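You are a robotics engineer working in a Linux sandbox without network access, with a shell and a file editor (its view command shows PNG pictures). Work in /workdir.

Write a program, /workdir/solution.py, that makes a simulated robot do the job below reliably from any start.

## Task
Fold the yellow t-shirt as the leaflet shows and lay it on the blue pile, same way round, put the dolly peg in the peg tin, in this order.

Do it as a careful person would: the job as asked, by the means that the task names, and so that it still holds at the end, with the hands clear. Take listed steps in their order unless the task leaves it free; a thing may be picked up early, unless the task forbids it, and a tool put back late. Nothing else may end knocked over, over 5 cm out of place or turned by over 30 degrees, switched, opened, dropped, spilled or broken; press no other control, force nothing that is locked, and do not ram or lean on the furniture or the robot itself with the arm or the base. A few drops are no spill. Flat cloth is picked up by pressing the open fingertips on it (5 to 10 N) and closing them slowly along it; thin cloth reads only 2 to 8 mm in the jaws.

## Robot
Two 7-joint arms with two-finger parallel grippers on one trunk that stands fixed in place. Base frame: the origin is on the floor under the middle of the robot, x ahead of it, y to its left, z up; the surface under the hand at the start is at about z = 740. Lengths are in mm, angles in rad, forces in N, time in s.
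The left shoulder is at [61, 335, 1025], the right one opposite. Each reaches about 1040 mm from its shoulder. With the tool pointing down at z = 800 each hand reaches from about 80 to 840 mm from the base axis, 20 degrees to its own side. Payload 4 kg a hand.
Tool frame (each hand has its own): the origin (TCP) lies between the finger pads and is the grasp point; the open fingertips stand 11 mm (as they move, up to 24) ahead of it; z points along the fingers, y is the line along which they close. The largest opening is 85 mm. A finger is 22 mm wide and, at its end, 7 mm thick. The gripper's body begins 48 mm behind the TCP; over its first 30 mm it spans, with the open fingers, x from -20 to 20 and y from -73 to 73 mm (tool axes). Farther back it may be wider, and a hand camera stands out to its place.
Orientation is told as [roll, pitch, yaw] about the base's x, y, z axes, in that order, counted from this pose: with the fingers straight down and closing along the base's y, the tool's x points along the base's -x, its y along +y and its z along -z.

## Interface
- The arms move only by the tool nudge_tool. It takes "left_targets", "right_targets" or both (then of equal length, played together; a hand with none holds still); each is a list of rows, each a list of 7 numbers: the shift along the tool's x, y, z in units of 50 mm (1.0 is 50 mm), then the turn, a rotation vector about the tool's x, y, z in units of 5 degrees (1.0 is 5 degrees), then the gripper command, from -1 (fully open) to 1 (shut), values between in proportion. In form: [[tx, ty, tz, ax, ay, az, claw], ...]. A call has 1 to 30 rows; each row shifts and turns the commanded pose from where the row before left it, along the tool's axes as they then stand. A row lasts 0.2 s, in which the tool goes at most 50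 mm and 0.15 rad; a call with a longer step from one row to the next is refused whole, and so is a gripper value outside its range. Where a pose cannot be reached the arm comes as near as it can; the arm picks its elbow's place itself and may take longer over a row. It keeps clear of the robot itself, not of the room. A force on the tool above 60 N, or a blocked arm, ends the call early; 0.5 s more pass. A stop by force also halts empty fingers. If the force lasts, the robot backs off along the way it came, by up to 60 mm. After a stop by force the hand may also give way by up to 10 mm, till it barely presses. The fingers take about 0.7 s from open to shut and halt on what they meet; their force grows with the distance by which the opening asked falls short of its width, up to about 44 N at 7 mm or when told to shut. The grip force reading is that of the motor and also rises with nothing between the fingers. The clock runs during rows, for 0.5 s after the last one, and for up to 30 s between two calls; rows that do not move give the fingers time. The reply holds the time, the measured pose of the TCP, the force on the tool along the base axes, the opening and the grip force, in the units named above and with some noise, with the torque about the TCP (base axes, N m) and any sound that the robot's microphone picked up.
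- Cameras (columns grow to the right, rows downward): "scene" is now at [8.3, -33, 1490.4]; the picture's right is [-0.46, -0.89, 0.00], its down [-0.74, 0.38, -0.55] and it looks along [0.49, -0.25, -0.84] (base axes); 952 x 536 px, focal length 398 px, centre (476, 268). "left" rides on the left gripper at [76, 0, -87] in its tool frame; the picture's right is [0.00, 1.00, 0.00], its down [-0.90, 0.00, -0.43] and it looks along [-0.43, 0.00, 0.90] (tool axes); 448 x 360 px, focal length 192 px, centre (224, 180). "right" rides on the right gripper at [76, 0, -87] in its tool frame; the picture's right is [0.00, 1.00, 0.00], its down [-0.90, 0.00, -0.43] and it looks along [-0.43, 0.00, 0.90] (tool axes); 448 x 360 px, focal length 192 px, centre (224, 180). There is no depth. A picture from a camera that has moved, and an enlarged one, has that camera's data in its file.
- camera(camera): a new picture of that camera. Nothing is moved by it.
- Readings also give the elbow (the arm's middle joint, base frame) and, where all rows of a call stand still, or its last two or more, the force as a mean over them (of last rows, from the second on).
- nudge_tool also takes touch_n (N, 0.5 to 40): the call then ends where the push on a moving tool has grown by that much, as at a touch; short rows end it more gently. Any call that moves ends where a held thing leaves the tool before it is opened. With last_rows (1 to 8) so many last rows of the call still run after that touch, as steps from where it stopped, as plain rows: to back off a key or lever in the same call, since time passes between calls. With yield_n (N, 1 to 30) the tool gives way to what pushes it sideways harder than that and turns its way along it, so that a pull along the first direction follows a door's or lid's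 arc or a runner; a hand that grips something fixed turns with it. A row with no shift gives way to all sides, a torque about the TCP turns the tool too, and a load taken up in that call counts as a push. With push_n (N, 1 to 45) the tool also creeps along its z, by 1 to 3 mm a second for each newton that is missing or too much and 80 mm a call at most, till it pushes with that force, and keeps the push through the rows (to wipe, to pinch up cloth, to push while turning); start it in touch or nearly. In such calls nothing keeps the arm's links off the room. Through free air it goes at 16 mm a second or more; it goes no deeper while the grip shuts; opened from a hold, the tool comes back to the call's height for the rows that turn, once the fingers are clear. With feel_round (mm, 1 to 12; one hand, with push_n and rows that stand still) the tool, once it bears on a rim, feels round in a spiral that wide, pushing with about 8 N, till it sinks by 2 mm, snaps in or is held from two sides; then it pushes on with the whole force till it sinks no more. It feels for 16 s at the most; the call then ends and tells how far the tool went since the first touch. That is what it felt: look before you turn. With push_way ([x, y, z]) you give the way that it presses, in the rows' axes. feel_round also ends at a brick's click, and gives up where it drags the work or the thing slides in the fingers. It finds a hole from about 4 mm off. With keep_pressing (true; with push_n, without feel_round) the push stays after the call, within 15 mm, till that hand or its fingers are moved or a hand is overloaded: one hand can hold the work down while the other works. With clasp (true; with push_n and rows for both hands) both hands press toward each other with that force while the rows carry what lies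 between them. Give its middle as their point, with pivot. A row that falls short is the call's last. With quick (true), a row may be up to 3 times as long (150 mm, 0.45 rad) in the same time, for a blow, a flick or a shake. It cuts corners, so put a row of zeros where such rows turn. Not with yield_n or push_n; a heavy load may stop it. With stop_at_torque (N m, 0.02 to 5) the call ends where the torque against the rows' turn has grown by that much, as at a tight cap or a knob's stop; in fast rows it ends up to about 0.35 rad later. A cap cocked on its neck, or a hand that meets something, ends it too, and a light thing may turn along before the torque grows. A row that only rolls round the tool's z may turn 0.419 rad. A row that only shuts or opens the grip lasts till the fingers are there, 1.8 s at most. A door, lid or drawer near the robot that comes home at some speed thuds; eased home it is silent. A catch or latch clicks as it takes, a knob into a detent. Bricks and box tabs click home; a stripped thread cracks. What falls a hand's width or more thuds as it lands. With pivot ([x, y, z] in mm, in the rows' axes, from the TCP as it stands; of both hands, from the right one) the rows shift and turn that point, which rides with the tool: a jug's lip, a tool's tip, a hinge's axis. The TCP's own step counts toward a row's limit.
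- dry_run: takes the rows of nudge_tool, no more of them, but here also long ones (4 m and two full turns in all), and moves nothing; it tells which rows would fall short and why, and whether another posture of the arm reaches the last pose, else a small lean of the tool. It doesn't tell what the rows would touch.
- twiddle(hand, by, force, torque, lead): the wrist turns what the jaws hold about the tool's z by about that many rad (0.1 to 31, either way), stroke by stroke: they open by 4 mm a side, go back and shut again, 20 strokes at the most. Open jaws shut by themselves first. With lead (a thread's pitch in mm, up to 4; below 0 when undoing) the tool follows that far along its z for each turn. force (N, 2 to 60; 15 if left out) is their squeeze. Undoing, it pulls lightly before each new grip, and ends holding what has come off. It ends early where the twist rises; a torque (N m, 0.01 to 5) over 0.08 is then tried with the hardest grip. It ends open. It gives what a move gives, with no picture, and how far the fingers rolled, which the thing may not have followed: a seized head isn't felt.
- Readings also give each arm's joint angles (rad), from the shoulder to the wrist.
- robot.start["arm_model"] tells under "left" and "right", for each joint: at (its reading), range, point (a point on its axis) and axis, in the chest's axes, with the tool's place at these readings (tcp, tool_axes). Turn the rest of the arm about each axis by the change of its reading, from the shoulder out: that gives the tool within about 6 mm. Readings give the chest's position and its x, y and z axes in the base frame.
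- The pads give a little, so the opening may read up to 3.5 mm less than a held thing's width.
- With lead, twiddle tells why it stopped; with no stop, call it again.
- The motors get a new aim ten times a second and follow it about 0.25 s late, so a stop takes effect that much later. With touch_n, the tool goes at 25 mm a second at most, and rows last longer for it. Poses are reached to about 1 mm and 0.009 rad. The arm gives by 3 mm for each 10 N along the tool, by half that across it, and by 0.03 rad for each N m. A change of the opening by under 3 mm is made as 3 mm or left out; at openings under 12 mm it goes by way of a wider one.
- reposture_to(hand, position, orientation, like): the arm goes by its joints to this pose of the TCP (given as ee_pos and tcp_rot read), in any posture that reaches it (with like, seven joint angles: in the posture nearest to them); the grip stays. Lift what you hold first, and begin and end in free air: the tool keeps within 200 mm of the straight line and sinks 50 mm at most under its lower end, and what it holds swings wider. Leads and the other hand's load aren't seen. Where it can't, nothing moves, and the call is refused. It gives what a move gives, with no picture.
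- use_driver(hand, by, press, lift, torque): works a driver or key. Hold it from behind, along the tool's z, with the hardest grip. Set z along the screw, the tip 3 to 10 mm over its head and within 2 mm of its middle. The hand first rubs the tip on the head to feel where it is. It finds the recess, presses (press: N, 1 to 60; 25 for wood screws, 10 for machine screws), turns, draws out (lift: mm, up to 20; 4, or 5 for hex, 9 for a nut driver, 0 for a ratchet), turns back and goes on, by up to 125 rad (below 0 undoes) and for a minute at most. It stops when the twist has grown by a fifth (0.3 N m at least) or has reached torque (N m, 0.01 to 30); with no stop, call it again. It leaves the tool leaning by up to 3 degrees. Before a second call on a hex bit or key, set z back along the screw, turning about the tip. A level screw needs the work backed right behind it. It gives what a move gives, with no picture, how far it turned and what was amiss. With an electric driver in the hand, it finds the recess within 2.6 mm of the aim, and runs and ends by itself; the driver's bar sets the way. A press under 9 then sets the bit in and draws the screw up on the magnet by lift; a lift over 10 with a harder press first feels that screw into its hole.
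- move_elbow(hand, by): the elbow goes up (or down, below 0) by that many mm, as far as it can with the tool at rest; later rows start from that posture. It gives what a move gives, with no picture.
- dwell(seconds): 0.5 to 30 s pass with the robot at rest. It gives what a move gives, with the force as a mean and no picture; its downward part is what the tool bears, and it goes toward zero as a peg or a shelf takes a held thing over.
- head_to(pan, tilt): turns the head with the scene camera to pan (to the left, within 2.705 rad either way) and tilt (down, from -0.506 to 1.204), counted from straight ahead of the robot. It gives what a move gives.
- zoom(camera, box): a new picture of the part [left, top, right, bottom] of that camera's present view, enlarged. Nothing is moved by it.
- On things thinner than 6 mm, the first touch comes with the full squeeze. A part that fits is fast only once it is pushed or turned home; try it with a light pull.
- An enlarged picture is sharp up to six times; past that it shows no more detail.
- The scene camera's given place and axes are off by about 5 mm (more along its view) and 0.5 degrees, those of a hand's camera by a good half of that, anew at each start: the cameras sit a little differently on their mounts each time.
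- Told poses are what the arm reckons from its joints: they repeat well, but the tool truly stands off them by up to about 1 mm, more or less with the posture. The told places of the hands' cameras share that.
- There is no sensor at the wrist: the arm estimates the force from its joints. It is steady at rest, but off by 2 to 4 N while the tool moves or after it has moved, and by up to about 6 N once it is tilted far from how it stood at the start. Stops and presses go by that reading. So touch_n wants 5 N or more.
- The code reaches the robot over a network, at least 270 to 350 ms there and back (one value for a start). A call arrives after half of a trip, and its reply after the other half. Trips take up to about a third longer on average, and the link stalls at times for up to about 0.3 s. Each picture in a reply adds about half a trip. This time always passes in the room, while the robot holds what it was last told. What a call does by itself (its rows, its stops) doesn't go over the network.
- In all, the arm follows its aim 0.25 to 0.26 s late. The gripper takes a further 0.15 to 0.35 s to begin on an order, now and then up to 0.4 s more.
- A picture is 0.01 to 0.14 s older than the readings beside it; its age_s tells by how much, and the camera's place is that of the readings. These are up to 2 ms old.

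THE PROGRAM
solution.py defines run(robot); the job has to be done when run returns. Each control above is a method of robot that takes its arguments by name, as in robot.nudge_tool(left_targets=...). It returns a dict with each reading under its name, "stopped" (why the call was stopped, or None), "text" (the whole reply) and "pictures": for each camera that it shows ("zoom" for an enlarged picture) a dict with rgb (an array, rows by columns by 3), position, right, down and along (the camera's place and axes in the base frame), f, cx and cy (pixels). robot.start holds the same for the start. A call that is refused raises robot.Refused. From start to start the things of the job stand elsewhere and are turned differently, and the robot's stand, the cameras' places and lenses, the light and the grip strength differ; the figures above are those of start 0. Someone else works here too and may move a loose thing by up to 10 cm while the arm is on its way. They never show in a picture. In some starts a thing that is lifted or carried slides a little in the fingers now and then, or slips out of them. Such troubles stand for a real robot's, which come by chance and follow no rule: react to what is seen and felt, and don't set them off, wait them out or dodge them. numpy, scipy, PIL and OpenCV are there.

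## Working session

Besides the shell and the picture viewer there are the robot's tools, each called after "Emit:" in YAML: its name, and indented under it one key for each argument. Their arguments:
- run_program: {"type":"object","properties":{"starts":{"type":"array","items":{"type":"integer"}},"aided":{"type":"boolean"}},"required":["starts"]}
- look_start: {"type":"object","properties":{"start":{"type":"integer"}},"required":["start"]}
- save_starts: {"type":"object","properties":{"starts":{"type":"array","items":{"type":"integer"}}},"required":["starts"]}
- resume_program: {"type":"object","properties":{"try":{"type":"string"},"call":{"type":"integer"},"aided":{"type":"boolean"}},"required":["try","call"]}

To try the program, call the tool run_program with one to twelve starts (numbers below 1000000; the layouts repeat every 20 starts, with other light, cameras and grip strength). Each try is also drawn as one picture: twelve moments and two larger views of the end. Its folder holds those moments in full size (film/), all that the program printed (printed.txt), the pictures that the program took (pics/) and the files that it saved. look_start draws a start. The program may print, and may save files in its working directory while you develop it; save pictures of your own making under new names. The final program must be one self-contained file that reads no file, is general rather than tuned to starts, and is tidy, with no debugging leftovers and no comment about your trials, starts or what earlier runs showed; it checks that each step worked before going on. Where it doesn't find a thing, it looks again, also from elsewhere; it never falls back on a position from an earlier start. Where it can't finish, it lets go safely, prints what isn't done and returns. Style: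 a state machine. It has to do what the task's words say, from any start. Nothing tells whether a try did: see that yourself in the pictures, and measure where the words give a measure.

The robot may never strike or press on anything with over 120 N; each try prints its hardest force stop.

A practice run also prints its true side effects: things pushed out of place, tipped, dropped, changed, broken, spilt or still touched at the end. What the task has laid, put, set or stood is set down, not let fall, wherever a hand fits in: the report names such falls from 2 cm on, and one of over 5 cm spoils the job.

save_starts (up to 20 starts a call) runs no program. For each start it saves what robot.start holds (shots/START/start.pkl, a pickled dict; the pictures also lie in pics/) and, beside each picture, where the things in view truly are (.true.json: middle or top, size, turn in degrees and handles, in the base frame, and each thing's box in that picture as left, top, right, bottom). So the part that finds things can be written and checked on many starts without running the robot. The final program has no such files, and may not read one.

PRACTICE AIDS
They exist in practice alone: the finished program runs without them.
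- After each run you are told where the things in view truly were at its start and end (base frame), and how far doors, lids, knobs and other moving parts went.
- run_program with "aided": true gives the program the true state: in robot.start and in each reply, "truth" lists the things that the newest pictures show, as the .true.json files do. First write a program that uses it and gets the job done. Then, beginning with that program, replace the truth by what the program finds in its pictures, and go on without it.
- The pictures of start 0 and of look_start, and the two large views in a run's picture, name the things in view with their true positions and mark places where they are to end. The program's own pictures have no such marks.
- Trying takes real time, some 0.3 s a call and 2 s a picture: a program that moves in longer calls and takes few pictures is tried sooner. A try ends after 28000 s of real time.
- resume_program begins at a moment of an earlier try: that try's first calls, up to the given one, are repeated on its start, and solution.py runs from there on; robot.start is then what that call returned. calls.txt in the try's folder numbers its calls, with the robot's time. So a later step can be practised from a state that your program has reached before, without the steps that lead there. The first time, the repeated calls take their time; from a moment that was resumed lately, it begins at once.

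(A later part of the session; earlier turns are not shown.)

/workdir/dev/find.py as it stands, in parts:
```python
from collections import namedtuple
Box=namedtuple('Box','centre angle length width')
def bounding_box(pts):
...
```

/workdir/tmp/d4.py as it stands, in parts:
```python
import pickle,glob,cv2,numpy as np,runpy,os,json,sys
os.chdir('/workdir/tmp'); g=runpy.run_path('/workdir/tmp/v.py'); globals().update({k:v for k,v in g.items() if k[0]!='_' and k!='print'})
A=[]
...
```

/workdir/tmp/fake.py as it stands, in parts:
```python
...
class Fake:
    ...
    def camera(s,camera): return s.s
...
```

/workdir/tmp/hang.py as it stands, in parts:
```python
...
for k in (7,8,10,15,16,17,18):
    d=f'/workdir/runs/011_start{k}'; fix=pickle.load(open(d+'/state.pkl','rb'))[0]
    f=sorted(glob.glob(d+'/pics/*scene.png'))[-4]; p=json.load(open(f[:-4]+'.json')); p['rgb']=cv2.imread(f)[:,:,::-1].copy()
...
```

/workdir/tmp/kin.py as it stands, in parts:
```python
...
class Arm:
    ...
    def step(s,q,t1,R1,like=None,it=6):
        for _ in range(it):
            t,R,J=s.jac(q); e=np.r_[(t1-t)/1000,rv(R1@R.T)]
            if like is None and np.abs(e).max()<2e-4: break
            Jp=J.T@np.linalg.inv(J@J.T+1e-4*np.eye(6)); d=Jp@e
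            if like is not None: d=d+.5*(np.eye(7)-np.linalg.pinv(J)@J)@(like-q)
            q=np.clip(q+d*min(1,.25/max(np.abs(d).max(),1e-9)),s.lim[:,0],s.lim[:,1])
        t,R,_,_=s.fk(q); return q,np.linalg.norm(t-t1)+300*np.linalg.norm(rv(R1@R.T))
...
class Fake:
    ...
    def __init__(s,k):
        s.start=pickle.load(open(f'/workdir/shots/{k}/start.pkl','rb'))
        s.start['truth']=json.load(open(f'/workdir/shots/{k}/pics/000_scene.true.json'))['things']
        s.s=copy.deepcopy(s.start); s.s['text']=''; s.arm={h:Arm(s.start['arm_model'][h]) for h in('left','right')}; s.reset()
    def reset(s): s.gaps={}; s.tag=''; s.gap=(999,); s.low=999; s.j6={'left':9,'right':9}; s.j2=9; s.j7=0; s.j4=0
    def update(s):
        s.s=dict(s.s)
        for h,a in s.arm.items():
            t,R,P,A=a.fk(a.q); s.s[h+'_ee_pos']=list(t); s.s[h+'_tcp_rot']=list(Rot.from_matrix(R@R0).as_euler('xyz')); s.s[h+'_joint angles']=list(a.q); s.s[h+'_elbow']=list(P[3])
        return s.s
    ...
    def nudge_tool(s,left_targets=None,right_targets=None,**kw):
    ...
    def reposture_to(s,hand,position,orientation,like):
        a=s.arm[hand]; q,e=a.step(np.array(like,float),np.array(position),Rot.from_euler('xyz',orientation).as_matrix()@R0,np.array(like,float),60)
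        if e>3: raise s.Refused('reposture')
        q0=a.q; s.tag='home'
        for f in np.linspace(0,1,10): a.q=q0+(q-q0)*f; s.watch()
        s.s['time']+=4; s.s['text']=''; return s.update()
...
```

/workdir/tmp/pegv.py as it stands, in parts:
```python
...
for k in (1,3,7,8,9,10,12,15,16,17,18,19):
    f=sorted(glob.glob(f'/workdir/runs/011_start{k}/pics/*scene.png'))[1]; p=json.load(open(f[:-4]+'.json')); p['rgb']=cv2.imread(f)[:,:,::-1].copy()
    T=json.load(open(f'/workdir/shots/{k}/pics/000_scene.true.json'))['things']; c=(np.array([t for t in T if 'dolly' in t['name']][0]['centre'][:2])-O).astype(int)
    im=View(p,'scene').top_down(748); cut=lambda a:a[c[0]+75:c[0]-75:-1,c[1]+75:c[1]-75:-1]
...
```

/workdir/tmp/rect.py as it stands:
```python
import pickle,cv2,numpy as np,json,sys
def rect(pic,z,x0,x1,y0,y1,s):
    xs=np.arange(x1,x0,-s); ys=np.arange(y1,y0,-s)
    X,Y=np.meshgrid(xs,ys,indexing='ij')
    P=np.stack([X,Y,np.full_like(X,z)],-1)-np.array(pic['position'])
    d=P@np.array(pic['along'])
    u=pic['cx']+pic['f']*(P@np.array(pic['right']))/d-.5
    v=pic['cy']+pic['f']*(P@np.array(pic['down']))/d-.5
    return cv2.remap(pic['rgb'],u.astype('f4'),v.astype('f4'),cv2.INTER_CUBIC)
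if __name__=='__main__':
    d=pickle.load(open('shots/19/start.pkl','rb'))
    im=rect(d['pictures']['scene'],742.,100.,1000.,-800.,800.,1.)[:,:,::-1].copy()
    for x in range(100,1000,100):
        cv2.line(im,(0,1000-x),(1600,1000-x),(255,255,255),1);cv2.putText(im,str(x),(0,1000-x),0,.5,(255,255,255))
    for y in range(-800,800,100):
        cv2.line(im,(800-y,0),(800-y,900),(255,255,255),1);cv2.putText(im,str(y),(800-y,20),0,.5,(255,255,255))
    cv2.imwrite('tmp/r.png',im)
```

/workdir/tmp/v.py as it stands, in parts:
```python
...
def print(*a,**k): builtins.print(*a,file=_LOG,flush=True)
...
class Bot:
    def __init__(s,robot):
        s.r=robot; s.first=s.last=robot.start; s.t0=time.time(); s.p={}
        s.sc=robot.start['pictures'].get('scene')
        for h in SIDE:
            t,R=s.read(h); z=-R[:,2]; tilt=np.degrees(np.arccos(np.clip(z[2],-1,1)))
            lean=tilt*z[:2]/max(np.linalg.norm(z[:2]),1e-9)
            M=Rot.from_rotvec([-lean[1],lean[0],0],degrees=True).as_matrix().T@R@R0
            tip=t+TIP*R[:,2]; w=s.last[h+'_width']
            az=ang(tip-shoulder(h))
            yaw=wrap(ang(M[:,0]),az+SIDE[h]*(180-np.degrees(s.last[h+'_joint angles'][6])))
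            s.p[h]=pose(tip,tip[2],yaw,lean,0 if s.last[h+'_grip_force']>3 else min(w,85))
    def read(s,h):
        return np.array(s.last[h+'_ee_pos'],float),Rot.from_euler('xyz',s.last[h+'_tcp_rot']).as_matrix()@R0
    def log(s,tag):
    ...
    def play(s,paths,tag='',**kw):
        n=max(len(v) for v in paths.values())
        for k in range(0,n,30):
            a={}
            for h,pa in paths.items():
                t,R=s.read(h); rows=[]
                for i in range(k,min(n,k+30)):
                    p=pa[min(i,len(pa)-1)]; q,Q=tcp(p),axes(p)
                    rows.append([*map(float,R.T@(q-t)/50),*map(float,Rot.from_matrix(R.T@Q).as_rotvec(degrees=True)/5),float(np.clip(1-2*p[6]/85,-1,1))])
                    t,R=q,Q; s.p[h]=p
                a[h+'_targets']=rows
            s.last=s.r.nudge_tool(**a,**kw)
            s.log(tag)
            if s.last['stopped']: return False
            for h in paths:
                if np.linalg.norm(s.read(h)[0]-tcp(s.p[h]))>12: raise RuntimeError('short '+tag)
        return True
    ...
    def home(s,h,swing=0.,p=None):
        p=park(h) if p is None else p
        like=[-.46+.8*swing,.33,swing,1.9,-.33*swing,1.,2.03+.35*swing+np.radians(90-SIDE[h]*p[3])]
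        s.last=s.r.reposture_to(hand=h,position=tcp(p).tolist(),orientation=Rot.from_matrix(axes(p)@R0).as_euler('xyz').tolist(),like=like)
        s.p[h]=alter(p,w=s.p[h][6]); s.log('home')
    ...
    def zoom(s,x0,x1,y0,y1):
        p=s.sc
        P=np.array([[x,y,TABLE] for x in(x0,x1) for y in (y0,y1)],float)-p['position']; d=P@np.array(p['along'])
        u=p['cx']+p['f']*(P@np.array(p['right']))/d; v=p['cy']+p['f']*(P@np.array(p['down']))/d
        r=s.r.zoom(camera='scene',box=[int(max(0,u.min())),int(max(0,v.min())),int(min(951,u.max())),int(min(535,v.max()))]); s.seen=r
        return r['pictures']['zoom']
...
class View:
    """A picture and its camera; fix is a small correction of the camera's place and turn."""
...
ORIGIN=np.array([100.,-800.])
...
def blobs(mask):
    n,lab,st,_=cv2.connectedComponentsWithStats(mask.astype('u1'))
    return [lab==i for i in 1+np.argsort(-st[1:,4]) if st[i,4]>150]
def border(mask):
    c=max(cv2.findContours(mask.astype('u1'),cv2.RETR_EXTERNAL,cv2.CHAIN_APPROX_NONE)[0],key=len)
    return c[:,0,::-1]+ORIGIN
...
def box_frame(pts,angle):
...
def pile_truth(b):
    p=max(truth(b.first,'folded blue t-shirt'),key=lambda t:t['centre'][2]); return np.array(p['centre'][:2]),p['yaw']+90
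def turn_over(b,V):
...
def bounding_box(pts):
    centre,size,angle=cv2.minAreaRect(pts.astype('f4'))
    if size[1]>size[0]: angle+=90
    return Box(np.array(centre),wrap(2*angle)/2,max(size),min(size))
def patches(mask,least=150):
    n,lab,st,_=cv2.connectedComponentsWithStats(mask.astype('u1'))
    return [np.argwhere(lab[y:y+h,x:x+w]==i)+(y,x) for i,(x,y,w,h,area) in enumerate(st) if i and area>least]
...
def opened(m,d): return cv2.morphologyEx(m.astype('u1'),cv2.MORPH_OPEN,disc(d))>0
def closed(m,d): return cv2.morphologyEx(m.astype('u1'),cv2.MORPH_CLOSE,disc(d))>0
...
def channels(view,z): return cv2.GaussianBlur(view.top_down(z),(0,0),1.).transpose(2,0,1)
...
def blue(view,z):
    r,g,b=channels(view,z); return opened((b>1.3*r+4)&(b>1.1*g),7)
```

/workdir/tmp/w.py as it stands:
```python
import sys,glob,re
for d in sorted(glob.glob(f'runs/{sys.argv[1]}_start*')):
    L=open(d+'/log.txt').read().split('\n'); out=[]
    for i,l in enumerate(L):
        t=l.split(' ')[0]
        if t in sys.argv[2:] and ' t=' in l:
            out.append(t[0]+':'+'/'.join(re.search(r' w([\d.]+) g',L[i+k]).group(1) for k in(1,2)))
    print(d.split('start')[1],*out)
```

View /workdir/tmp/a.png

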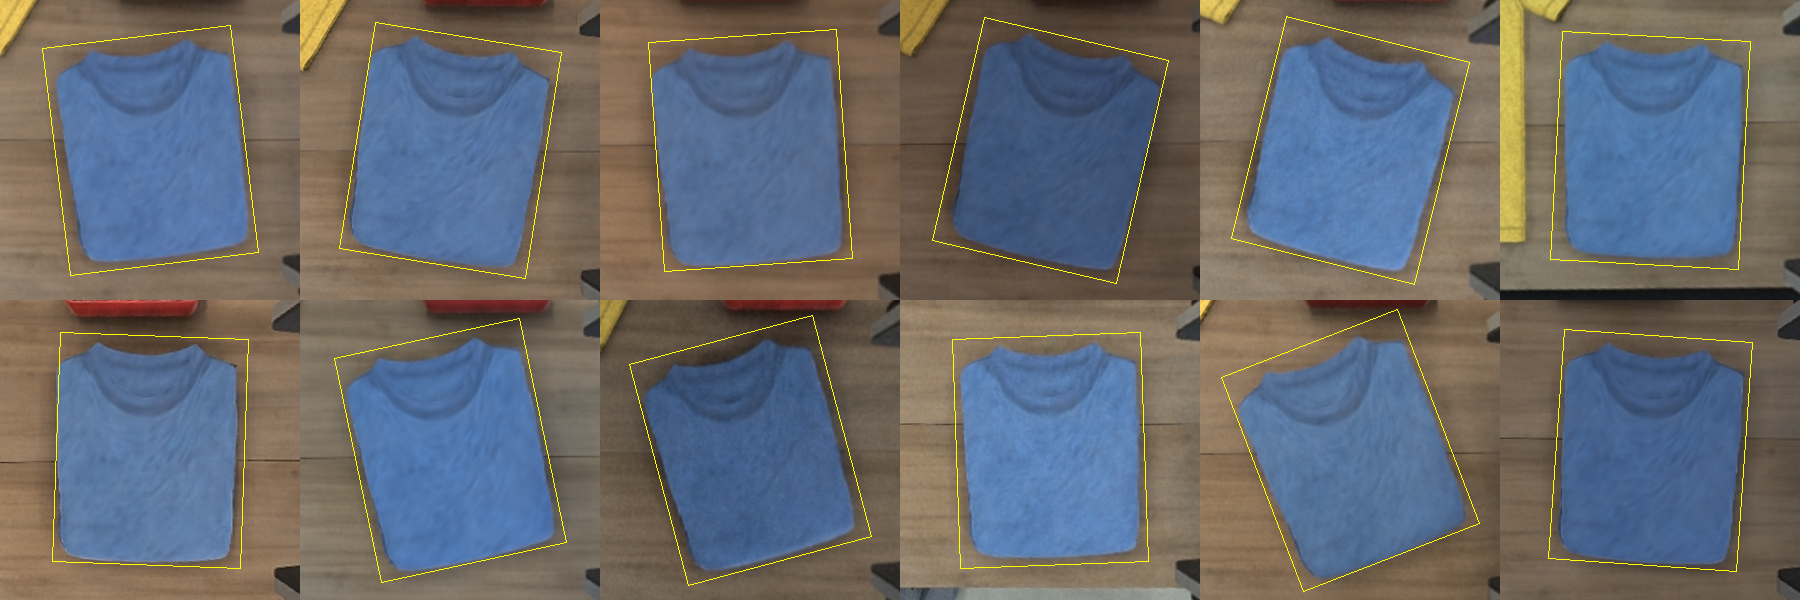

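```bash
cd /workdir && cat > tmp/d5.py <<'EOF'
import pickle,glob,cv2,numpy as np,runpy,os,json,sys
os.chdir('/workdir/tmp'); g=runpy.run_path('/workdir/tmp/v.py'); globals().update({k:v for k,v in g.items() if k[0]!='_' and k!='print'})
def load(f):
    p=json.load(open(f[:-4]+'.json')); p['rgb']=cv2.imread(f)[:,:,::-1].copy(); return p
def red(v,z):
    r,g,b=channels(v,z); return opened(closed((r>1.75*g)&(r>1.75*b)&(r>25),9),5)
for k in (3,7,8,9,10,12,15,16,17,18,19):
    d=f'/workdir/runs/011_start{k}'; fix=pickle.load(open(d+'/state.pkl','rb'))[0]
    tt=json.load(open(f'/workdir/shots/{k}/pics/000_scene.true.json'))['things']
    pile=max([t for t in tt if t['name']=='folded blue t-shirt'],key=lambda t:t['centre'][2]); c=np.array(pile['centre'][:2]); a=pile['yaw']+90
    tin=[t for t in tt if t['name']=='peg tin' and 'centre' in t][0]
    fs=sorted(glob.glob(d+'/pics/*scene.png')); s='%2d'%k
    for f in(fs[1],fs[3]):
        v=View(load(f),'scene',fix['scene']); m=blue(v,776)&blue(v,744)
        sh=box_frame(border(blobs(m)[0]),0); cu,cv=c@sh.eu,c@sh.ev
        s+=' | a %4.1f v %4.1f w %.0f near %.0f tip %.0f'%(sh.angle-a,sh.mid-cv,2*sh.half,sh.near(sh.mid)-cu,sh.u.max()-cu)
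    B=[bounding_box(p+ORIGIN) for p in patches(red(v,775)&red(v,742),3000)]; B=min(B,key=lambda b:np.linalg.norm(b.centre-tin['centre'][:2]))
    print(s,'| tin',B.centre-tin['centre'][:2],'%.0f %.0fx%.0f'%B[1:])
print(pickle.load(open('/workdir/shots/0/start.pkl','rb'))['arm_model']['right']['range'])
EOF
python3 tmp/d5.py
```

```text
 3 | a -0.9 v -2.5 w 171 near -115 tip 103 | a -13.6 v 13.6 w 140 near -118 tip 110 | tin [-1.  -2.5] -90 137x78
 7 | a -1.1 v  0.4 w 174 near -117 tip 102 | a -1.0 v  0.4 w 174 near -117 tip 102 | tin [-2.  -1.5] -90 135x74
 8 | a -0.3 v  0.6 w 172 near -115 tip 102 | a -0.3 v  0.5 w 172 near -115 tip 102 | tin [-2. -1.] -90 136x76
 9 | a -0.5 v -0.8 w 173 near -116 tip 100 | a -0.5 v -0.9 w 172 near -116 tip 100 | tin [-0.5 -1.5] -90 135x75
10 | a -0.7 v  0.0 w 176 near -115 tip 104 | a -0.7 v -0.0 w 176 near -115 tip 105 | tin [ 2.5 -1.5] -90 137x77
12 | a -0.5 v  0.4 w 172 near -116 tip 102 | a -0.4 v  0.3 w 172 near -116 tip 102 | tin [-0.8 -2.2] 89 136x76
15 | a -0.6 v -0.7 w 171 near -115 tip 104 | a -0.6 v -0.5 w 171 near -115 tip 105 | tin [-1. -1.] -90 136x76
16 | a -0.9 v  1.5 w 173 near -116 tip 102 | a -0.8 v  1.6 w 172 near -116 tip 101 | tin [-1.5  0.5] -90 137x77
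17 | a -1.1 v -0.9 w 174 near -117 tip 102 | a -1.0 v -1.0 w 174 near -117 tip 102 | tin [-0.1 -1.7] 89 137x77
18 | a -0.6 v -0.3 w 175 near -115 tip 103 | a -0.6 v -0.6 w 174 near -116 tip 103 | tin [ 0.5 -2.5] -90 135x71
19 | a -0.4 v -1.6 w 172 near -115 tip 103 | a -0.6 v -1.7 w 172 near -115 tip 103 | tin [ 0.  -2.5] -90 137x76
[[-3.05433, 3.05433], [-2.19911, 2.19911], [-3.05433, 3.05433], [0.03491, 2.53073], [-3.05433, 3.05433], [-2.04204, 2.04204], [-3.05433, 3.05433]]
```

```bash
cd /workdir && grep -H '^roll' runs/011*/log.txt; python3 tmp/w.py 011 pinch lift fold lay; python3 tmp/top.py 011 1900 1.7 7 10 16 17 18; grep -A2 -h '^\(pinch\|lift\|lay\|carry\)' runs/011_start16/log.txt | tail -18 | cut -c1-170
```

```text
runs/011_start10/log.txt:roll {'left': 20, 'right': -20}
runs/011_start12/log.txt:roll {'right': -45}
runs/011_start15/log.txt:roll {'left': 20, 'right': -20}
runs/011_start16/log.txt:roll {'left': 45, 'right': -20}
runs/011_start17/log.txt:roll {'left': 25, 'right': -25}
runs/011_start18/log.txt:roll {'left': 20, 'right': -25}
runs/011_start19/log.txt:roll {'right': -25}
runs/011_start3/log.txt:roll {'right': 0}
runs/011_start7/log.txt:roll {'left': 20, 'right': -30}
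runs/011_start8/log.txt:roll {'left': 20, 'right': -25}
runs/011_start9/log.txt:roll {'right': -30}
1 p:2.8/2.8 l:2.8/2.8 l:2.8/2.8 p:2.8/2.5 f:2.8/2.5
10 p:6.8/3.4 l:3.0/3.4 l:3.0/3.0 p:2.7/3.4 f:2.7/3.0 p:5.3/2.7 f:2.7/2.7 p:6.5/5.3 f:3.0/2.3 p:8.0/8.4 l:7.6/7.6 l:7.6/8.0
12 p:3.6/3.6 l:3.2/3.6 l:3.2/3.2 p:3.6/2.4 f:3.6/2.4 p:2.8/2.8 f:2.8/2.8 p:7.6/7.6 f:2.4/4.0 p:22.4/8.0 l:22.4/4.4 l:22.4/4.4
15 p:8.7/3.2 l:2.5/3.2 l:2.5/3.2 p:2.9/2.9 f:2.9/2.5 p:6.5/2.5 f:2.5/2.5 p:7.6/2.9 f:3.2/2.9 p:8.4/8.4 l:7.6/7.6 l:8.0/8.0
16 p:5.6/2.8 l:2.8/2.8 l:2.8/2.8 p:2.8/5.9 f:2.8/3.1 p:5.3/3.1 f:3.1/3.1 p:6.8/6.5 f:3.1/5.9 p:7.1/7.8 l:6.8/7.1 l:7.8/7.8
17 p:6.5/6.5 l:3.1/3.1 l:3.1/3.1 p:2.4/2.4 f:2.4/2.4 p:5.2/3.1 f:2.9/3.1 p:4.0/5.2 f:4.0/2.9 p:7.9/7.2 l:7.6/7.2 l:7.9/7.6
18 p:3.4/3.4 l:3.0/3.0 l:3.0/3.0 p:5.7/5.7 f:2.7/3.0 p:6.5/5.3 f:3.4/2.7 f:3.4/2.7 p:6.5/1.9 f:3.4/1.9 p:6.8/7.6 l:6.5/6.8 l:6.5/7.2
19 p:5.5/5.2 l:3.2/4.5 l:3.2/3.2 p:2.8/4.0 f:2.8/2.5 p:5.2/4.8 f:4.8/2.5 f:4.8/2.5 p:6.0/6.5 f:5.5/5.5 p:21.5/6.0 l:21.5/5.2 l:21.5/5.2
3 p:3.1/3.6 l:3.1/3.1 l:3.1/3.1 p:6.5/3.1 f:3.6/2.9 p:2.9/3.1 f:2.9/2.9 p:6.0/5.7 f:3.9/3.6 p:22.1/7.3 l:22.1/6.8 l:22.1/6.8
7 p:8.0/8.0 l:3.0/2.7 l:3.0/2.7 p:2.7/3.4 f:2.7/3.4 p:3.0/2.7 f:3.0/2.7 p:7.2/7.6 f:3.0/4.6 p:6.5/5.3 l:6.5/5.3 l:6.5/4.9
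8 p:3.5/2.9 l:3.2/2.9 l:3.2/2.9 p:2.3/2.3 f:2.3/2.0 p:2.3/5.2 f:2.3/2.9 p:4.1/1.2 f:3.2/1.2 p:6.4/6.4 l:6.1/6.1 l:6.1/6.1
9 p:3.7/3.2 l:3.2/3.2 l:3.2/3.2 p:2.8/3.2 f:2.8/2.8 p:2.3/2.8 f:2.3/2.8 p:3.2/3.2 f:3.2/3.2 p:22.3/7.6 l:22.3/7.1 l:22.3/7.1
    r [ 326.8  208.5  747.6 -128.8  -15.7  -19.5    0. ] tip[331.  210.5 747. ] F[0.2, -0.8, 7.4] w3.1 g29.6 j[1.34, 0.81, 0.26, 1.8, -0.42, 0.14, 0.1]
--
pinch t=140.5 real=694 
    l [645.   86.4 743.8 267.7   0.2   4.    0. ] tip[645.5  85.4 744.9] F[-4.6, -1.0, 7.0] w6.8 g5.0 j[0.58, 1.06, 0.52, 1.12, -0.6, 1.08, -1.55] 
    r [ 650.7  -68.6  743.8 -272.3   -0.2   -4.     0. ] tip[650.6 -67.8 744.5] F[-1.0, -1.1, 6.5] w6.5 g6.1 j[0.6, 1.09, 0.52, 1.06, -0.6, 1.11, -1.67]
--
pinch t=186.3 real=854 
    l [444.7  84.5 755.8  84.    4.7  44.7   0. ] tip[445.2  79.5 754. ] F[-3.0, 3.4, 9.0] w7.1 g19.7 j[-0.42, 1.04, -0.67, 1.97, -0.59, 0.4, 2.24] 
    r [441.5 -56.6 751.8 -96.   -2.1 -19.9   0. ] tip[442.3 -54.3 750.5] F[-2.8, 0.4, 12.0] w7.8 g20.3 j[0.14, 0.74, -0.37, 2.0, -0.25, 0.26, 1.29]
lift t=189.3 real=899 
    l [ 404.9   88.8 1042.5   84.     4.7   44.7    0. ] tip[ 403.7   87.3 1038.6] F[-2.1, 1.3, -0.9] w6.8 g18.1 j[-0.58, 0.33, -0.79, 1.85, -0.62, 1.09, 1.81] 
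    r [ 401.7  -52.4 1042.5  -96.    -2.1  -19.9    0. ] tip[ 401.4  -52.8 1038.3] F[-1.2, 0.6, 0.0] w7.1 g18.5 j[0.15, 0.18, -0.38, 1.69, -0.24, 1.09, 1.04]
carry t=194.9 real=972 
    l [ 537.  -428.6 1042.5   74.8   -4.8   52.1    0. ] tip[ 535.9 -428.6 1045.3] F[-2.3, 1.5, -0.3] w6.5 g18.1 j[0.72, 1.05, -0.46, 0.55, -0.18, 0.84, 1.1] 
    r [ 510.2 -566.7 1042.5  -99.2  -13.2  -17.9    0. ] tip[ 512.2 -565.4 1042. ] F[-0.1, 0.6, 0.8] w7.1 g18.3 j[-0.69, 0.48, 0.07, 1.23, -0.42, 1.48, 2.21]
lay t=200.4 real=1073 
    l [ 281.3 -378.9  794.    74.8    0.9   45.9    0. ] tip[ 286.1 -381.2  799.5] F[1.3, 1.4, 5.7] w7.8 g20.7 j[0.82, 1.0, -0.52, 1.57, -0.2, -0.08, 1.07] 
    r [ 254.4 -517.   794.   -99.2  -13.2  -17.9    0. ] tip[ 255.9 -517.5  795.1] F[2.9, -0.5, 4.2] w7.8 g19.3 j[-1.36, 0.51, -0.23, 2.27, -0.42, 0.6, 2.94]
```

View /workdir/tmp/a.png

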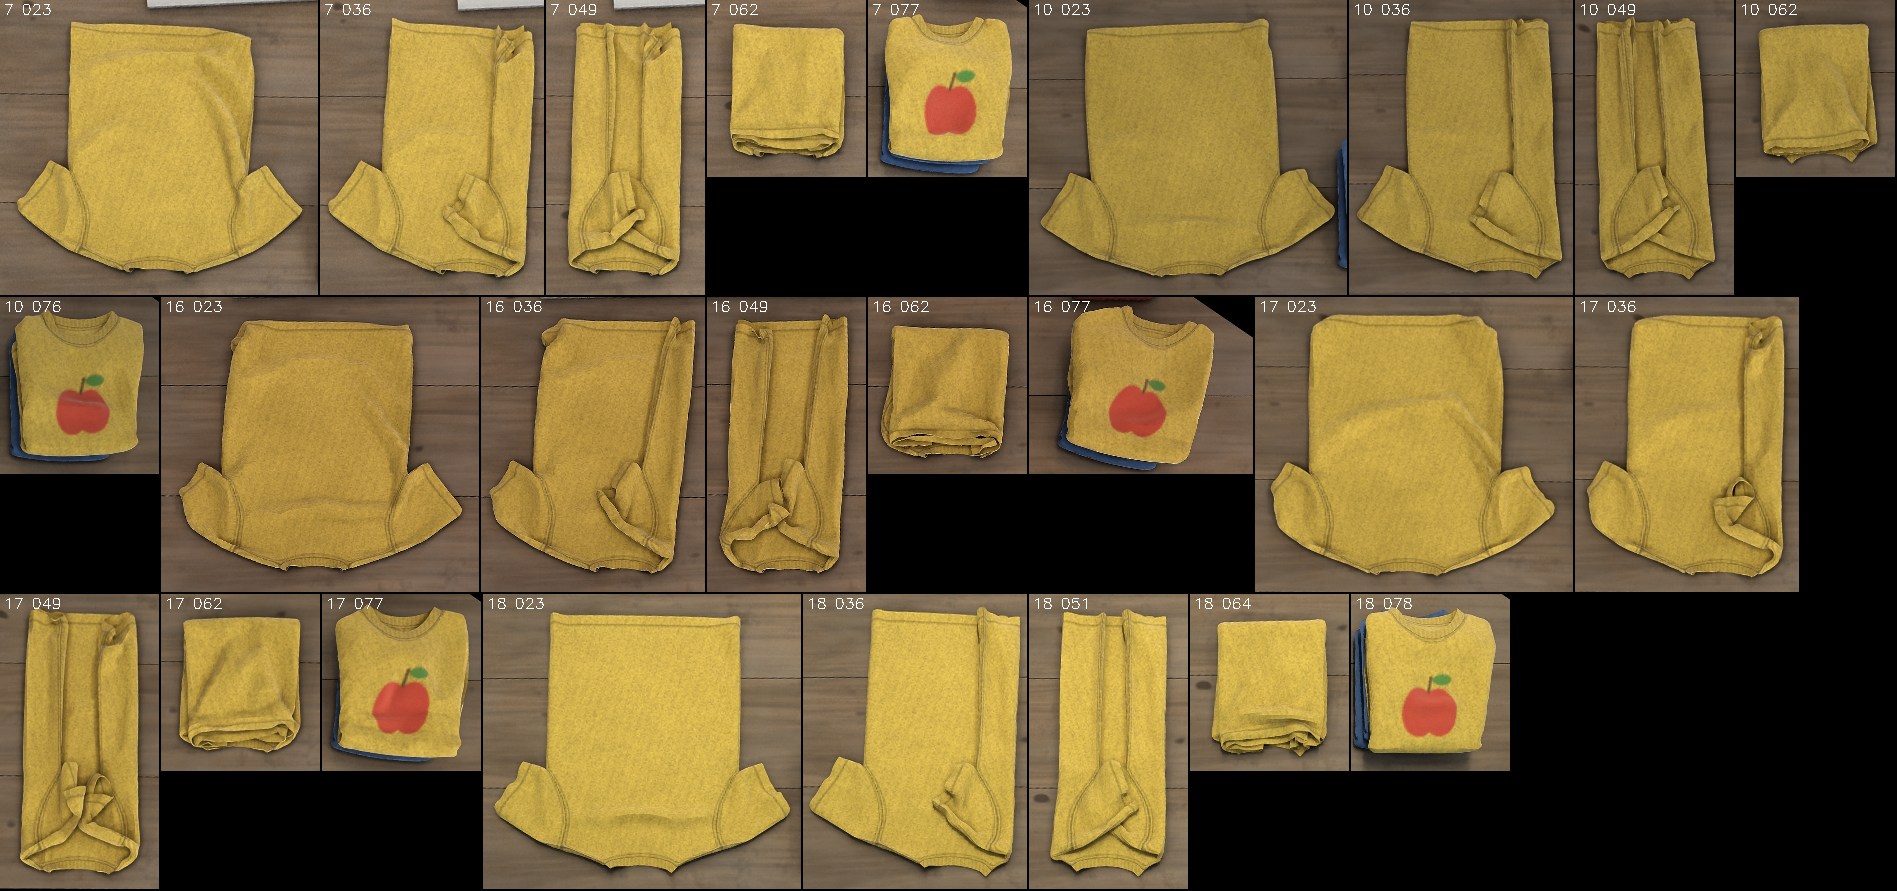

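```bash
cd /workdir && mkdir -p old && cp -r dev old/dev1 && cat > core.py <<'EOF'
"""Fold the yellow t-shirt as the leaflet shows, lay it on the blue pile, put the peg in the tin.

Lengths are in mm and angles in degrees, in the robot's base frame.
"""
from collections import Counter, namedtuple
from enum import Enum

import cv2
import numpy as np
from scipy.optimize import least_squares
from scipy.spatial import cKDTree
from scipy.spatial.transform import Rotation

# The things.
TABLE = 740.0
CLOTH = TABLE + 3
PILE_TOP = TABLE + 42
TIN_FLOOR, TIN_RIM = TABLE + 4, TABLE + 35
FOLDED_WIDTH, FOLDED_LENGTH = 180.0, 220.0      # from the leaflet
TOLERANCE = 17.0                                # from the leaflet

# The robot.
SIDE = {"left": 1, "right": -1}
OTHER = {"left": "right", "right": "left"}
FINGERS_DOWN = np.diag([-1.0, 1.0, -1.0])
TCP_TO_TIP, WRIST_TO_TIP = 23.5, 333.0
MIN_STRETCH, MAX_STRETCH = 268.0, 712.0         # from shoulder to wrist
HEAD_PAN, HEAD_TILT = -0.08, 1.06               # rad
ROWS_PER_CALL = 30

# How cloth is pinched: the inner fingertip stands `depth` inside the edge.
Pinch = namedtuple("Pinch", "depth opening force")
SHOULDER_PINCH = Pinch(30, 38, 7)
SIDE_PINCH = Pinch(29, 33, 7)
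HEM_PINCH = Pinch(28, 36, 7)
BUNDLE_PINCH = Pinch(40, 50, 9)

# How it is folded.
SHOULDER_GRIP = 145.0                           # from the shirt's middle line
SLEEVE_TURN, HEM_TURN = 102.0, 107.0            # the hands swing round these lines
HEM_SHORT = 24.0                                # the hem ends this far short of the collar
LAY_END = 18.0                                  # the hands end this far inside the pile's edge
LAY_DRAG = 27.0                                 # the collar lands this far out and is drawn in
PEG_GRIP = 5.0                                  # fingertips above the peg's underside
ATTEMPTS = 4


class Trouble(Exception):
    """A step did not go as it should."""


# ---------------------------------------------------------------- plane geometry

Box = namedtuple("Box", "centre angle length width")


def unit(angle):
    return np.array([np.cos(np.radians(angle)), np.sin(np.radians(angle))])


def bearing(vector):
    return float(np.degrees(np.arctan2(vector[1], vector[0])))


def wrap(angle, about=0.0, period=360.0):
    return (angle - about + period / 2) % period - period / 2 + about


def distance(a, b):
    return float(np.linalg.norm(np.asarray(a) - b))


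def bounding_box(points):
    centre, size, angle = cv2.minAreaRect(points.astype("f4"))
    angle += 90 * (size[1] > size[0])
    return Box(np.array(centre), wrap(angle, period=180), max(size), min(size))


def ends_of(box):
    return box.centre + np.outer([-0.5, 0.5], box.length * unit(box.angle))


def normals(outline):
    along = np.roll(outline, -5, 0) - np.roll(outline, 5, 0)
    along /= np.maximum(np.linalg.norm(along, axis=1, keepdims=True), 1e-6)
    normal = np.c_[along[:, 1], -along[:, 0]]
    return normal if np.sum((outline - outline.mean(0)) * normal) > 0 else -normal


def edge_near(outline, point):
    """The outline's point next to `point`, and the direction that leads out there."""
    nearest = np.argmin(np.linalg.norm(outline - point, axis=1))
    around = outline[np.linalg.norm(outline - outline[nearest], axis=1) < 18]
    centre = around.mean(0)
    out = np.linalg.svd(around - centre)[2][1]
    out *= np.sign(out @ normals(outline)[nearest])
    return outline[nearest] + out * ((centre - outline[nearest]) @ out), bearing(out)


class Shape:
    """An outline in its own frame: u runs along `angle`, v to the left of it."""

    def __init__(self, outline, angle):
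        self.outline, self.angle = outline, angle
        self.eu, self.ev = unit(angle), unit(angle + 90)
        self.u, self.v = outline @ self.eu, outline @ self.ev
        self.area = cv2.contourArea(outline.astype("f4"))

    def at(self, u, v):
        return u * self.eu + v * self.ev

    def side(self, u0, u1, sign):
        """v as a line in u, along the left (1) or right (-1) edge."""
        return self._fit(self.u, self.v, u0, u1, sign)

    def end(self, v0, v1, sign):
        """u as a line in v, along the front (1) or back (-1) edge."""
        return self._fit(self.v, self.u, v0, v1, sign)

    @staticmethod
    def _fit(a, b, a0, a1, sign):
        x = np.linspace(a0, a1, 30)
        y = np.array([sign * np.max(sign * b[abs(a - t) < 1.5], initial=-1e4) for t in x])
        i, j = np.triu_indices(30, 8)
        slope = np.median((y[j] - y[i]) / (x[j] - x[i]))
        return np.poly1d([slope, np.median(y - slope * x)])


class Garment(Shape):
    """A shape squared to its straight sides; u runs from the collar to the `foot`."""

    def __init__(self, outline, angle, straight=(200, 40)):
        for _ in range(4):
            super().__init__(outline, angle)
            top = np.percentile(self.u, 92)
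            self.edge = {s: self.side(top - straight[0], top - straight[1], s) for s in (1, -1)}
            angle += np.degrees(np.arctan(np.mean([edge[1] for edge in self.edge.values()])))
        self.waist = top - np.mean(straight)
        self.middle = np.mean([edge(self.waist) for edge in self.edge.values()])
        self.half = self.edge[1](self.waist) - self.middle
        self.foot = self.end(self.middle - 0.75 * self.half, self.middle + 0.75 * self.half, 1)
        self.collar = self.u.min()
        self.length = self.foot(self.middle) - self.collar


class Bundle(Garment):
    """A folded shirt."""

    def __init__(self, outline, angle):
        super().__init__(outline, angle, straight=(170, 25))
        self.centre = self.at(self.collar + self.length / 2, self.middle)

    def collar_is_back(self):
        """The neckline makes that end hollow."""
        back = self.end(self.middle - 20, self.middle + 20, -1)(self.middle) - self.u.min()
        front = self.u.max() - self.end(self.middle - 20, self.middle + 20, 1)(self.middle)
        return back > front


# ---------------------------------------------------------------- poses of a hand
# A pose is [x, y, z of the fingertips, yaw, lean toward x, lean toward y, opening].

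def pose(xy, z, yaw, lean=(0, 0), opening=0.0):
    return np.array([xy[0], xy[1], z, yaw, lean[0], lean[1], opening], float)


def alter(p, shift=(0, 0), up=0.0, z=None, lean=None, opening=None):
    return pose(p[:2] + shift, (p[2] if z is None else z) + up, p[3],
                p[4:6] if lean is None else lean, p[6] if opening is None else opening)


def leaning(lean):
    return Rotation.from_rotvec([-lean[1], lean[0], 0], degrees=True).as_matrix()


def axes(p):
    return leaning(p[4:6]) @ Rotation.from_euler("z", p[3], degrees=True).as_matrix() @ FINGERS_DOWN


def tcp(p):
    return p[:3] - TCP_TO_TIP * axes(p)[:, 2]


def pose_from_axes(tip, tool, yaw_about, opening):
    back = -tool[:, 2]
    tilt = np.degrees(np.arccos(np.clip(back[2], -1, 1)))
    lean = tilt * back[:2] / max(np.linalg.norm(back[:2]), 1e-9)
    upright = leaning(lean).T @ tool @ FINGERS_DOWN
    return pose(tip, tip[2], wrap(bearing(upright[:, 0]), yaw_about), lean, opening)


def tipped(p, lean):
    """The pose tilted as a whole about its fingertips."""
    return pose_from_axes(p[:3], leaning(lean) @ axes(p), p[3], p[6])


def shoulder(hand):
    return np.array([61.0, 335.0 * SIDE[hand], 1025.0])


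def arm_vector(hand, p):
    return p[:3] - WRIST_TO_TIP * axes(p)[:, 2] - shoulder(hand)


def stretch(hand, p):
    return np.linalg.norm(arm_vector(hand, p))


def reachable(hand, p, along=None):
    """The pose, leant as little as is needed to bring the wrist within the arm's range."""
    if MIN_STRETCH <= stretch(hand, p) <= MAX_STRETCH:
        return p
    if along is None:
        along = unit(bearing(arm_vector(hand, p)))
    nearest = []
    for extra in np.arange(0.5, 55, 0.5):
        for sign in (1, -1):
            q = alter(p, lean=p[4:6] + sign * extra * along)
            miss = max(MIN_STRETCH - stretch(hand, q), stretch(hand, q) - MAX_STRETCH)
            if miss <= 0:
                return q
            nearest.append((miss + 0.3 * extra, q))
    return min(nearest, key=lambda item: item[0])[1]


def rest_pose(hand):
    return pose((400, SIDE[hand] * 500), TABLE + 140, SIDE[hand] * 90, opening=30)


def on_cloth(p, clearance=3.0):
    """The pose lowered till the lower corner of a fingertip is just above the table."""
    return alter(p, z=TABLE + clearance + 11 * np.sin(np.radians(np.linalg.norm(p[4:6]))))


def pinch_pose(hand, edge, outward, yaw_about, pinch, lean=0.0):
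    """Open fingertips astride the cloth's edge, leaning along that edge only."""
    along = unit(outward + 90)
    if along @ (shoulder(hand)[:2] - edge) < 0:
        along = -along
    centre = edge - unit(outward) * (pinch.depth - pinch.opening / 2)
    p = pose(centre, TABLE + 5, wrap(outward - 90, yaw_about, 180), along * lean, pinch.opening)
    return on_cloth(reachable(hand, p, along))


def arc(start, end, steps):
    """Poses that take a flap of cloth over its fold line, slack enough not to pull on it."""
    height = 0.4 * distance(start[:2], end[:2])
    path = []
    for t in np.arange(1, steps + 1) / steps:
        p = start + (end - start) * t
        p[:2] = start[:2] + (end - start)[:2] * (1 - np.cos(np.pi * t)) / 2
        path.append(alter(p, up=height * np.sin(np.pi * t), opening=0))
    return path


# ---------------------------------------------------------------- the arms

class Arms:
    """Moves both hands through poses; raises Trouble where they do not get there."""

    def __init__(self, robot):
        self.robot, self.reading = robot, robot.start
        self.now = {}
        self.trail = None           # the way that pinched cloth has come
        for hand, side in SIDE.items():
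            azimuth = bearing(self.reading[hand + "_ee_pos"] - shoulder(hand))
            twist = np.degrees(self.reading[hand + "_joint angles"][6])
            self.now[hand] = self.measured(hand, azimuth + side * (180 - twist), min(self.width(hand), 85))

    def width(self, hand):
        return self.reading[hand + "_width"]

    def frame(self, hand):
        turn = Rotation.from_euler("xyz", self.reading[hand + "_tcp_rot"]).as_matrix()
        return np.array(self.reading[hand + "_ee_pos"], float), turn @ FINGERS_DOWN

    def measured(self, hand, yaw_about, opening):
        place, tool = self.frame(hand)
        return pose_from_axes(place + TCP_TO_TIP * tool[:, 2], tool, yaw_about, opening)

    def rows(self, hand, path):
        place, tool = self.frame(hand)
        rows = []
        for p in path:
            turn = Rotation.from_matrix(tool.T @ axes(p)).as_rotvec(degrees=True)
            grip = np.clip(1 - 2 * p[6] / 85, -1, 1)
            rows.append([float(x) for x in (*(tool.T @ (tcp(p) - place) / 50), *(turn / 5), grip)])
            place, tool = tcp(p), axes(p)
        return rows

    def send(self, paths, **options):
        """One call. Tells what kept the hands from the paths' ends, if anything did."""
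        targets = {hand + "_targets": self.rows(hand, path) for hand, path in paths.items()}
        self.reading = self.robot.nudge_tool(**targets, **options)
        short = any(distance(self.frame(hand)[0], tcp(path[-1])) > 12 for hand, path in paths.items())
        why = self.reading["stopped"] or ("a hand fell short" if short else None)
        for hand, path in paths.items():
            p = path[-1]
            if why:
                p = min(path, key=lambda q: distance(self.frame(hand)[0], tcp(q)))
                p = self.measured(hand, p[3], p[6])
            self.now[hand] = p
        return why

    def play(self, paths, **options):
        count = max(len(path) for path in paths.values())
        for first in range(0, count, ROWS_PER_CALL):
            why = self.send({h: path[first:first + ROWS_PER_CALL] for h, path in paths.items()}, **options)
            if why:
                raise Trouble(why)

    def plan(self, keys, step=46.0):
        """Rows through the key poses, in step for both hands and within the limits of a row."""
        paths = {hand: [self.now[hand]] for hand in keys}
        start = {hand: self.now[hand] for hand in keys}
        for i in range(max(len(poses) for poses in keys.values())):
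            goal = {hand: poses[min(i, len(poses) - 1)] for hand, poses in keys.items()}
            gaps = {hand: goal[hand] - start[hand] for hand in keys}
            least = max(max(np.linalg.norm(g[:3]) / step, np.linalg.norm(g[3:6]) / 7.8) for g in gaps.values())
            for count in range(max(1, int(np.ceil(least))), 150):
                legs = {hand: [reachable(hand, start[hand] + gap * j / count) for j in range(count + 1)]
                        for hand, gap in gaps.items()}
                if all(distance(tcp(a), tcp(b)) < 48
                       and Rotation.from_matrix(axes(a).T @ axes(b)).magnitude() < 0.14
                       for leg in legs.values() for a, b in zip(leg, leg[1:])):
                    break
            for hand in keys:
                paths[hand] += legs[hand][1:]
            start = goal
        return {hand: path[1:] for hand, path in paths.items()}

    def move(self, keys, step=46.0):
        self.play(self.plan(keys, step))

    def touch_down(self, hand, z):
        """Sinks toward z till something is felt; gives the height reached."""
        self.send(self.plan({hand: [alter(self.now[hand], z=z)]}, step=5), touch_n=8)
        return self.frame(hand)[0][2] - TCP_TO_TIP

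    def grip(self, hand, opening):
        self.play({hand: [alter(self.now[hand], opening=opening)] * 5})

    def pinch(self, hands, pinch):
        """Presses the fingertips on the cloth and closes them slowly along it."""
        shares = (1, 1, 0.8, 0.6, 0.4, 0.2, 0, 0)
        self.play({hand: [alter(self.now[hand], opening=pinch.opening * share) for share in shares]
                   for hand in hands}, push_n=pinch.force)
        self.trail = {hand: [self.now[hand]] for hand in hands}
        self.check_cloth()

    def check_cloth(self):
        for hand in self.trail:
            if self.width(hand) < 0.8:
                raise Trouble(f"the {hand} hand holds no cloth")

    def carry(self, keys, step=46.0, settle=0):
        """Moves pinched cloth, and notes the way so that it can be taken back."""
        paths = {hand: path + path[-1:] * settle for hand, path in self.plan(keys, step).items()}
        for hand, path in paths.items():
            self.trail[hand] += path
        self.play(paths)
        self.check_cloth()

    def take_back(self):
        """Lays pinched cloth down again along the way that it came."""
        hand = next(iter(self.trail))
        reached = int(np.argmin([distance(p[:3], self.now[hand][:3]) for p in self.trail[hand]]))
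        self.move({hand: trail[reached::-1] for hand, trail in self.trail.items()})

    def release(self, keys):
        self.trail = None
        self.move(keys)

    def reposture(self, hand):
        p = rest_pose(hand)
        try:
            self.reading = self.robot.reposture_to(
                hand=hand, position=tcp(p).tolist(),
                orientation=Rotation.from_matrix(axes(p) @ FINGERS_DOWN).as_euler("xyz").tolist(),
                like=[-0.46, 0.33, 0.0, 1.9, 0.0, 1.0, 2.03])
        except self.robot.Refused:
            return False
        self.now[hand] = self.measured(hand, p[3], self.now[hand][6])
        return distance(self.now[hand][:3], p[:3]) < 12

    def rest(self, *hands):
        """Brings hands to their rest, in the posture from which all steps begin."""
        for hand in hands or SIDE:
            if not self.reposture(hand):
                self.move({hand: [alter(self.now[hand], z=TABLE + 200), rest_pose(hand)]})
                self.reposture(hand)

    def withdraw(self, last=None):
        """Moves the hands apart and to their rest; `last` has to unwind on its way."""
        keys = {hand: [alter(p, (min(0, 520 - p[0]), SIDE[hand] * 80), z=TABLE + 140)]
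                for hand, p in self.now.items()}
        if last:
            keys[last] = [rest_pose(last)]
        self.move(keys)
        self.rest(*sorted(SIDE, key=lambda hand: hand == last))


# ---------------------------------------------------------------- seeing
# Pictures are mapped onto level planes, at one pixel to the millimetre.

ORIGIN = np.array([100.0, -850.0])
GRID = np.stack(np.mgrid[0:850, 0:1650], -1) + ORIGIN
CAMERAS = ("scene", "left", "right")


class View:
    """A picture and its camera; `fix` corrects the camera's place and turn."""

    def __init__(self, picture, camera, fix=np.zeros(6)):
        self.picture, self.camera = picture, camera
        told = np.array([picture["right"], picture["down"], picture["along"]], float).T
        self.place = np.array(picture["position"], float) + told @ fix[:3]
        self.axes = told @ Rotation.from_rotvec(fix[3:], degrees=True).as_matrix()
        self.centre = np.array([picture["cx"], picture["cy"]]) - 0.5

    def pixels(self, xy, z):
        q = (np.concatenate([xy, np.full(xy.shape[:-1] + (1,), z)], -1) - self.place) @ self.axes
        return self.centre + self.picture["f"] * q[..., :2] / np.maximum(q[..., 2:], 1.0)

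    def on_plane(self, pixels, z):
        rays = np.c_[(pixels - self.centre) / self.picture["f"], np.ones(len(pixels))] @ self.axes.T
        return self.place[:2] + rays[:, :2] * (z - self.place[2]) / rays[:, 2:]

    def channels(self, z):
        uv = self.pixels(GRID, z).astype("f4")
        plane = cv2.remap(self.picture["rgb"], uv[..., 0], uv[..., 1], cv2.INTER_LINEAR)
        return cv2.GaussianBlur(plane.astype("f4"), (0, 0), 1.0).transpose(2, 0, 1)


def morph(mask, operation, size):
    disc = cv2.getStructuringElement(cv2.MORPH_ELLIPSE, (size, size))
    return cv2.morphologyEx(mask.astype("u1"), operation, disc) > 0


def opened(mask, size):
    return morph(mask, cv2.MORPH_OPEN, size)


def closed(mask, size):
    return morph(mask, cv2.MORPH_CLOSE, size)


def outlines(mask, least_area):
    """The borders of the mask's patches, the largest first."""
    contours = cv2.findContours(mask.astype("u1"), cv2.RETR_EXTERNAL, cv2.CHAIN_APPROX_NONE)[0]
    return [contour[:, 0, ::-1] + ORIGIN for contour in sorted(contours, key=cv2.contourArea, reverse=True)
            if cv2.contourArea(contour) > least_area]


def filled(outline):
    mask = np.zeros(GRID.shape[:2], "u1")
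    return cv2.fillPoly(mask, [np.round(outline - ORIGIN)[:, ::-1].astype("i4")], 1) > 0


def yellow(r, g, b):
    score = g - 1.25 * b
    sure = opened((score > 0.22 * g + 12) & (r > 0.9 * g) & (r < 1.4 * g), 7)
    if not sure.any():
        return sure
    return opened((score > 0.4 * np.median(score[sure])) & (r > 0.85 * g) & (r < 1.5 * g), 5)


def blue(r, g, b):
    return opened((b > 1.3 * r + 4) & (b > 1.1 * g), 7)


def red(r, g, b):
    return opened(closed((r > 1.75 * g) & (r > 1.75 * b) & (r > 25), 9), 5)


def wood(r, g, b):
    return (r > 1.2 * b) & (r < 1.6 * g) & (b > 0.58 * g) & (g > 32)


def footprints(view, colour, low, high, least_area):
    """Outlines of upright things: what has the colour both at their foot and at their top."""
    return outlines(colour(*view.channels(low)) & colour(*view.channels(high)), least_area)


def shirt_edges(view, z=CLOTH):
    """The yellow cloth's outline, and which of its points lie against bare table."""
    channels = view.channels(z)
    found = outlines(yellow(*channels), 5000)
    if not found:
        return None
    outward = normals(found[0])
    i, j = np.clip(found[0] + 6 * outward - ORIGIN, 0, np.array(GRID.shape[:2]) - 1).astype(int).T
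    return found[0] + 0.5 * outward, wood(*channels[:, i, j])


def find_shirt(view, z=CLOTH):
    """The cloth's outline, if most of it is in plain sight."""
    edges = shirt_edges(view, z)
    return edges[0] if edges and edges[1].mean() > 0.6 else None


def shows_print(view, outline):
    return np.sum(red(*view.channels(CLOTH)) & filled(outline)) > 1500


def find_bundle(view, colour, low, high, margin):
    """A folded shirt with its collar away from the robot."""
    for outline in footprints(view, colour, low, high, 20000):
        bundle = Bundle(outline, 180)
        if (abs(2 * bundle.half - FOLDED_WIDTH) < margin and abs(bundle.length - FOLDED_LENGTH) < margin
                and bundle.area > (1 - margin / 150) * 2 * bundle.half * bundle.length):
            return bundle
    return None


def find_pile(view):
    return find_bundle(view, blue, TABLE + 4, PILE_TOP - 6, margin=20)


def find_shirt_on_pile(view):
    return find_bundle(view, yellow, PILE_TOP + 4, PILE_TOP + 22, margin=50)


def find_tin(view):
    for outline in footprints(view, red, TABLE + 2, TIN_RIM, 4000):
        box = bounding_box(outline)
        hull = cv2.contourArea(cv2.convexHull(outline.astype("f4")))
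        if 126 < box.length < 152 and 64 < box.width < 88 and hull > 0.85 * box.length * box.width:
            return box
    return None


def find_peg(view, z=TABLE + 12):
    """A short bar of wood that is yellower than what lies round it."""
    r, g, b = view.channels(z)
    tint = np.clip((r + g) / 2 - b, 0, 255) * (r < 1.65 * g)
    contrast = tint / np.maximum(cv2.medianBlur(tint.astype("u1"), 61), 18) - 1
    shirt = morph(opened((b < 0.58 * g) & (r < 1.45 * g), 19), cv2.MORPH_DILATE, 11)
    bars = []
    for outline in outlines(opened(closed(opened((contrast > 0.35) & ~shirt, 3), 11), 7), 600):
        box = bounding_box(outline)
        if 76 < box.length < 108 and 10 < box.width < 28:
            inside = filled(outline)
            if inside.sum() > 0.65 * box.length * box.width:
                bars.append((contrast[inside].mean(), box))
    return max(bars, key=lambda bar: bar[0])[1] if bars else None


def find_free_spot(view, wish, barred=False):
    """The place next to `wish` with bare table all round it."""
    bare = closed(wood(*view.channels(TABLE)), 15) & ~np.asarray(barred)
    spots = GRID[cv2.distanceTransform(bare.astype("u1"), cv2.DIST_L2, 5) > 65]
    gaps = np.linalg.norm(spots - wish, axis=1)
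    return spots[np.argmin(gaps)] if np.any(gaps < 150) else None


def calibrate(views):
    """Corrections of the cameras' mounts that make the shirt's outline agree with the first view."""
    spread = np.array([[5, 5, 8, 0.5, 0.5, 0.5]] + [[3, 3, 4, 0.3, 0.3, 0.3]] * 2).ravel()
    seen = [(view, shirt_edges(view)) for view in views]
    seen = [(view, view.pixels(edges[0], CLOTH), edges[1]) for view, edges in seen if edges]

    def on_table(fixes, k, pick=slice(None)):
        view, pixels, _ = seen[k]
        fix = fixes.reshape(3, 6)[CAMERAS.index(view.camera)]
        return View(view.picture, view.camera, fix).on_plane(pixels[pick], CLOTH)

    def misfit(fixes):
        gaps = [np.sum((on_table(fixes, k, i) - on_table(fixes, 0, j)) * outward[j], 1) / 3 for k, i, j in pairs]
        return np.concatenate(gaps + [0.7 * fixes / spread])

    fixes = np.zeros(18)
    for gate in (25, 12, 6, 4):
        reference, free = on_table(fixes, 0), np.flatnonzero(seen[0][2])
        outward, tree, pairs = normals(reference), cKDTree(reference[free]), []
        for k in range(1, len(seen)):
            points = on_table(fixes, k)
            gap, j = tree.query(points)
            alike = np.sum(normals(points) * outward[free[j]], 1) > 0.85
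            i = np.flatnonzero(seen[k][2] & (gap < gate) & alike)[::4]
            pairs.append((k, i, free[j[i]]))
        fixes = least_squares(misfit, fixes, loss="soft_l1", x_scale=spread).x
    return dict(zip(CAMERAS, fixes.reshape(3, 6)))


class Eyes:
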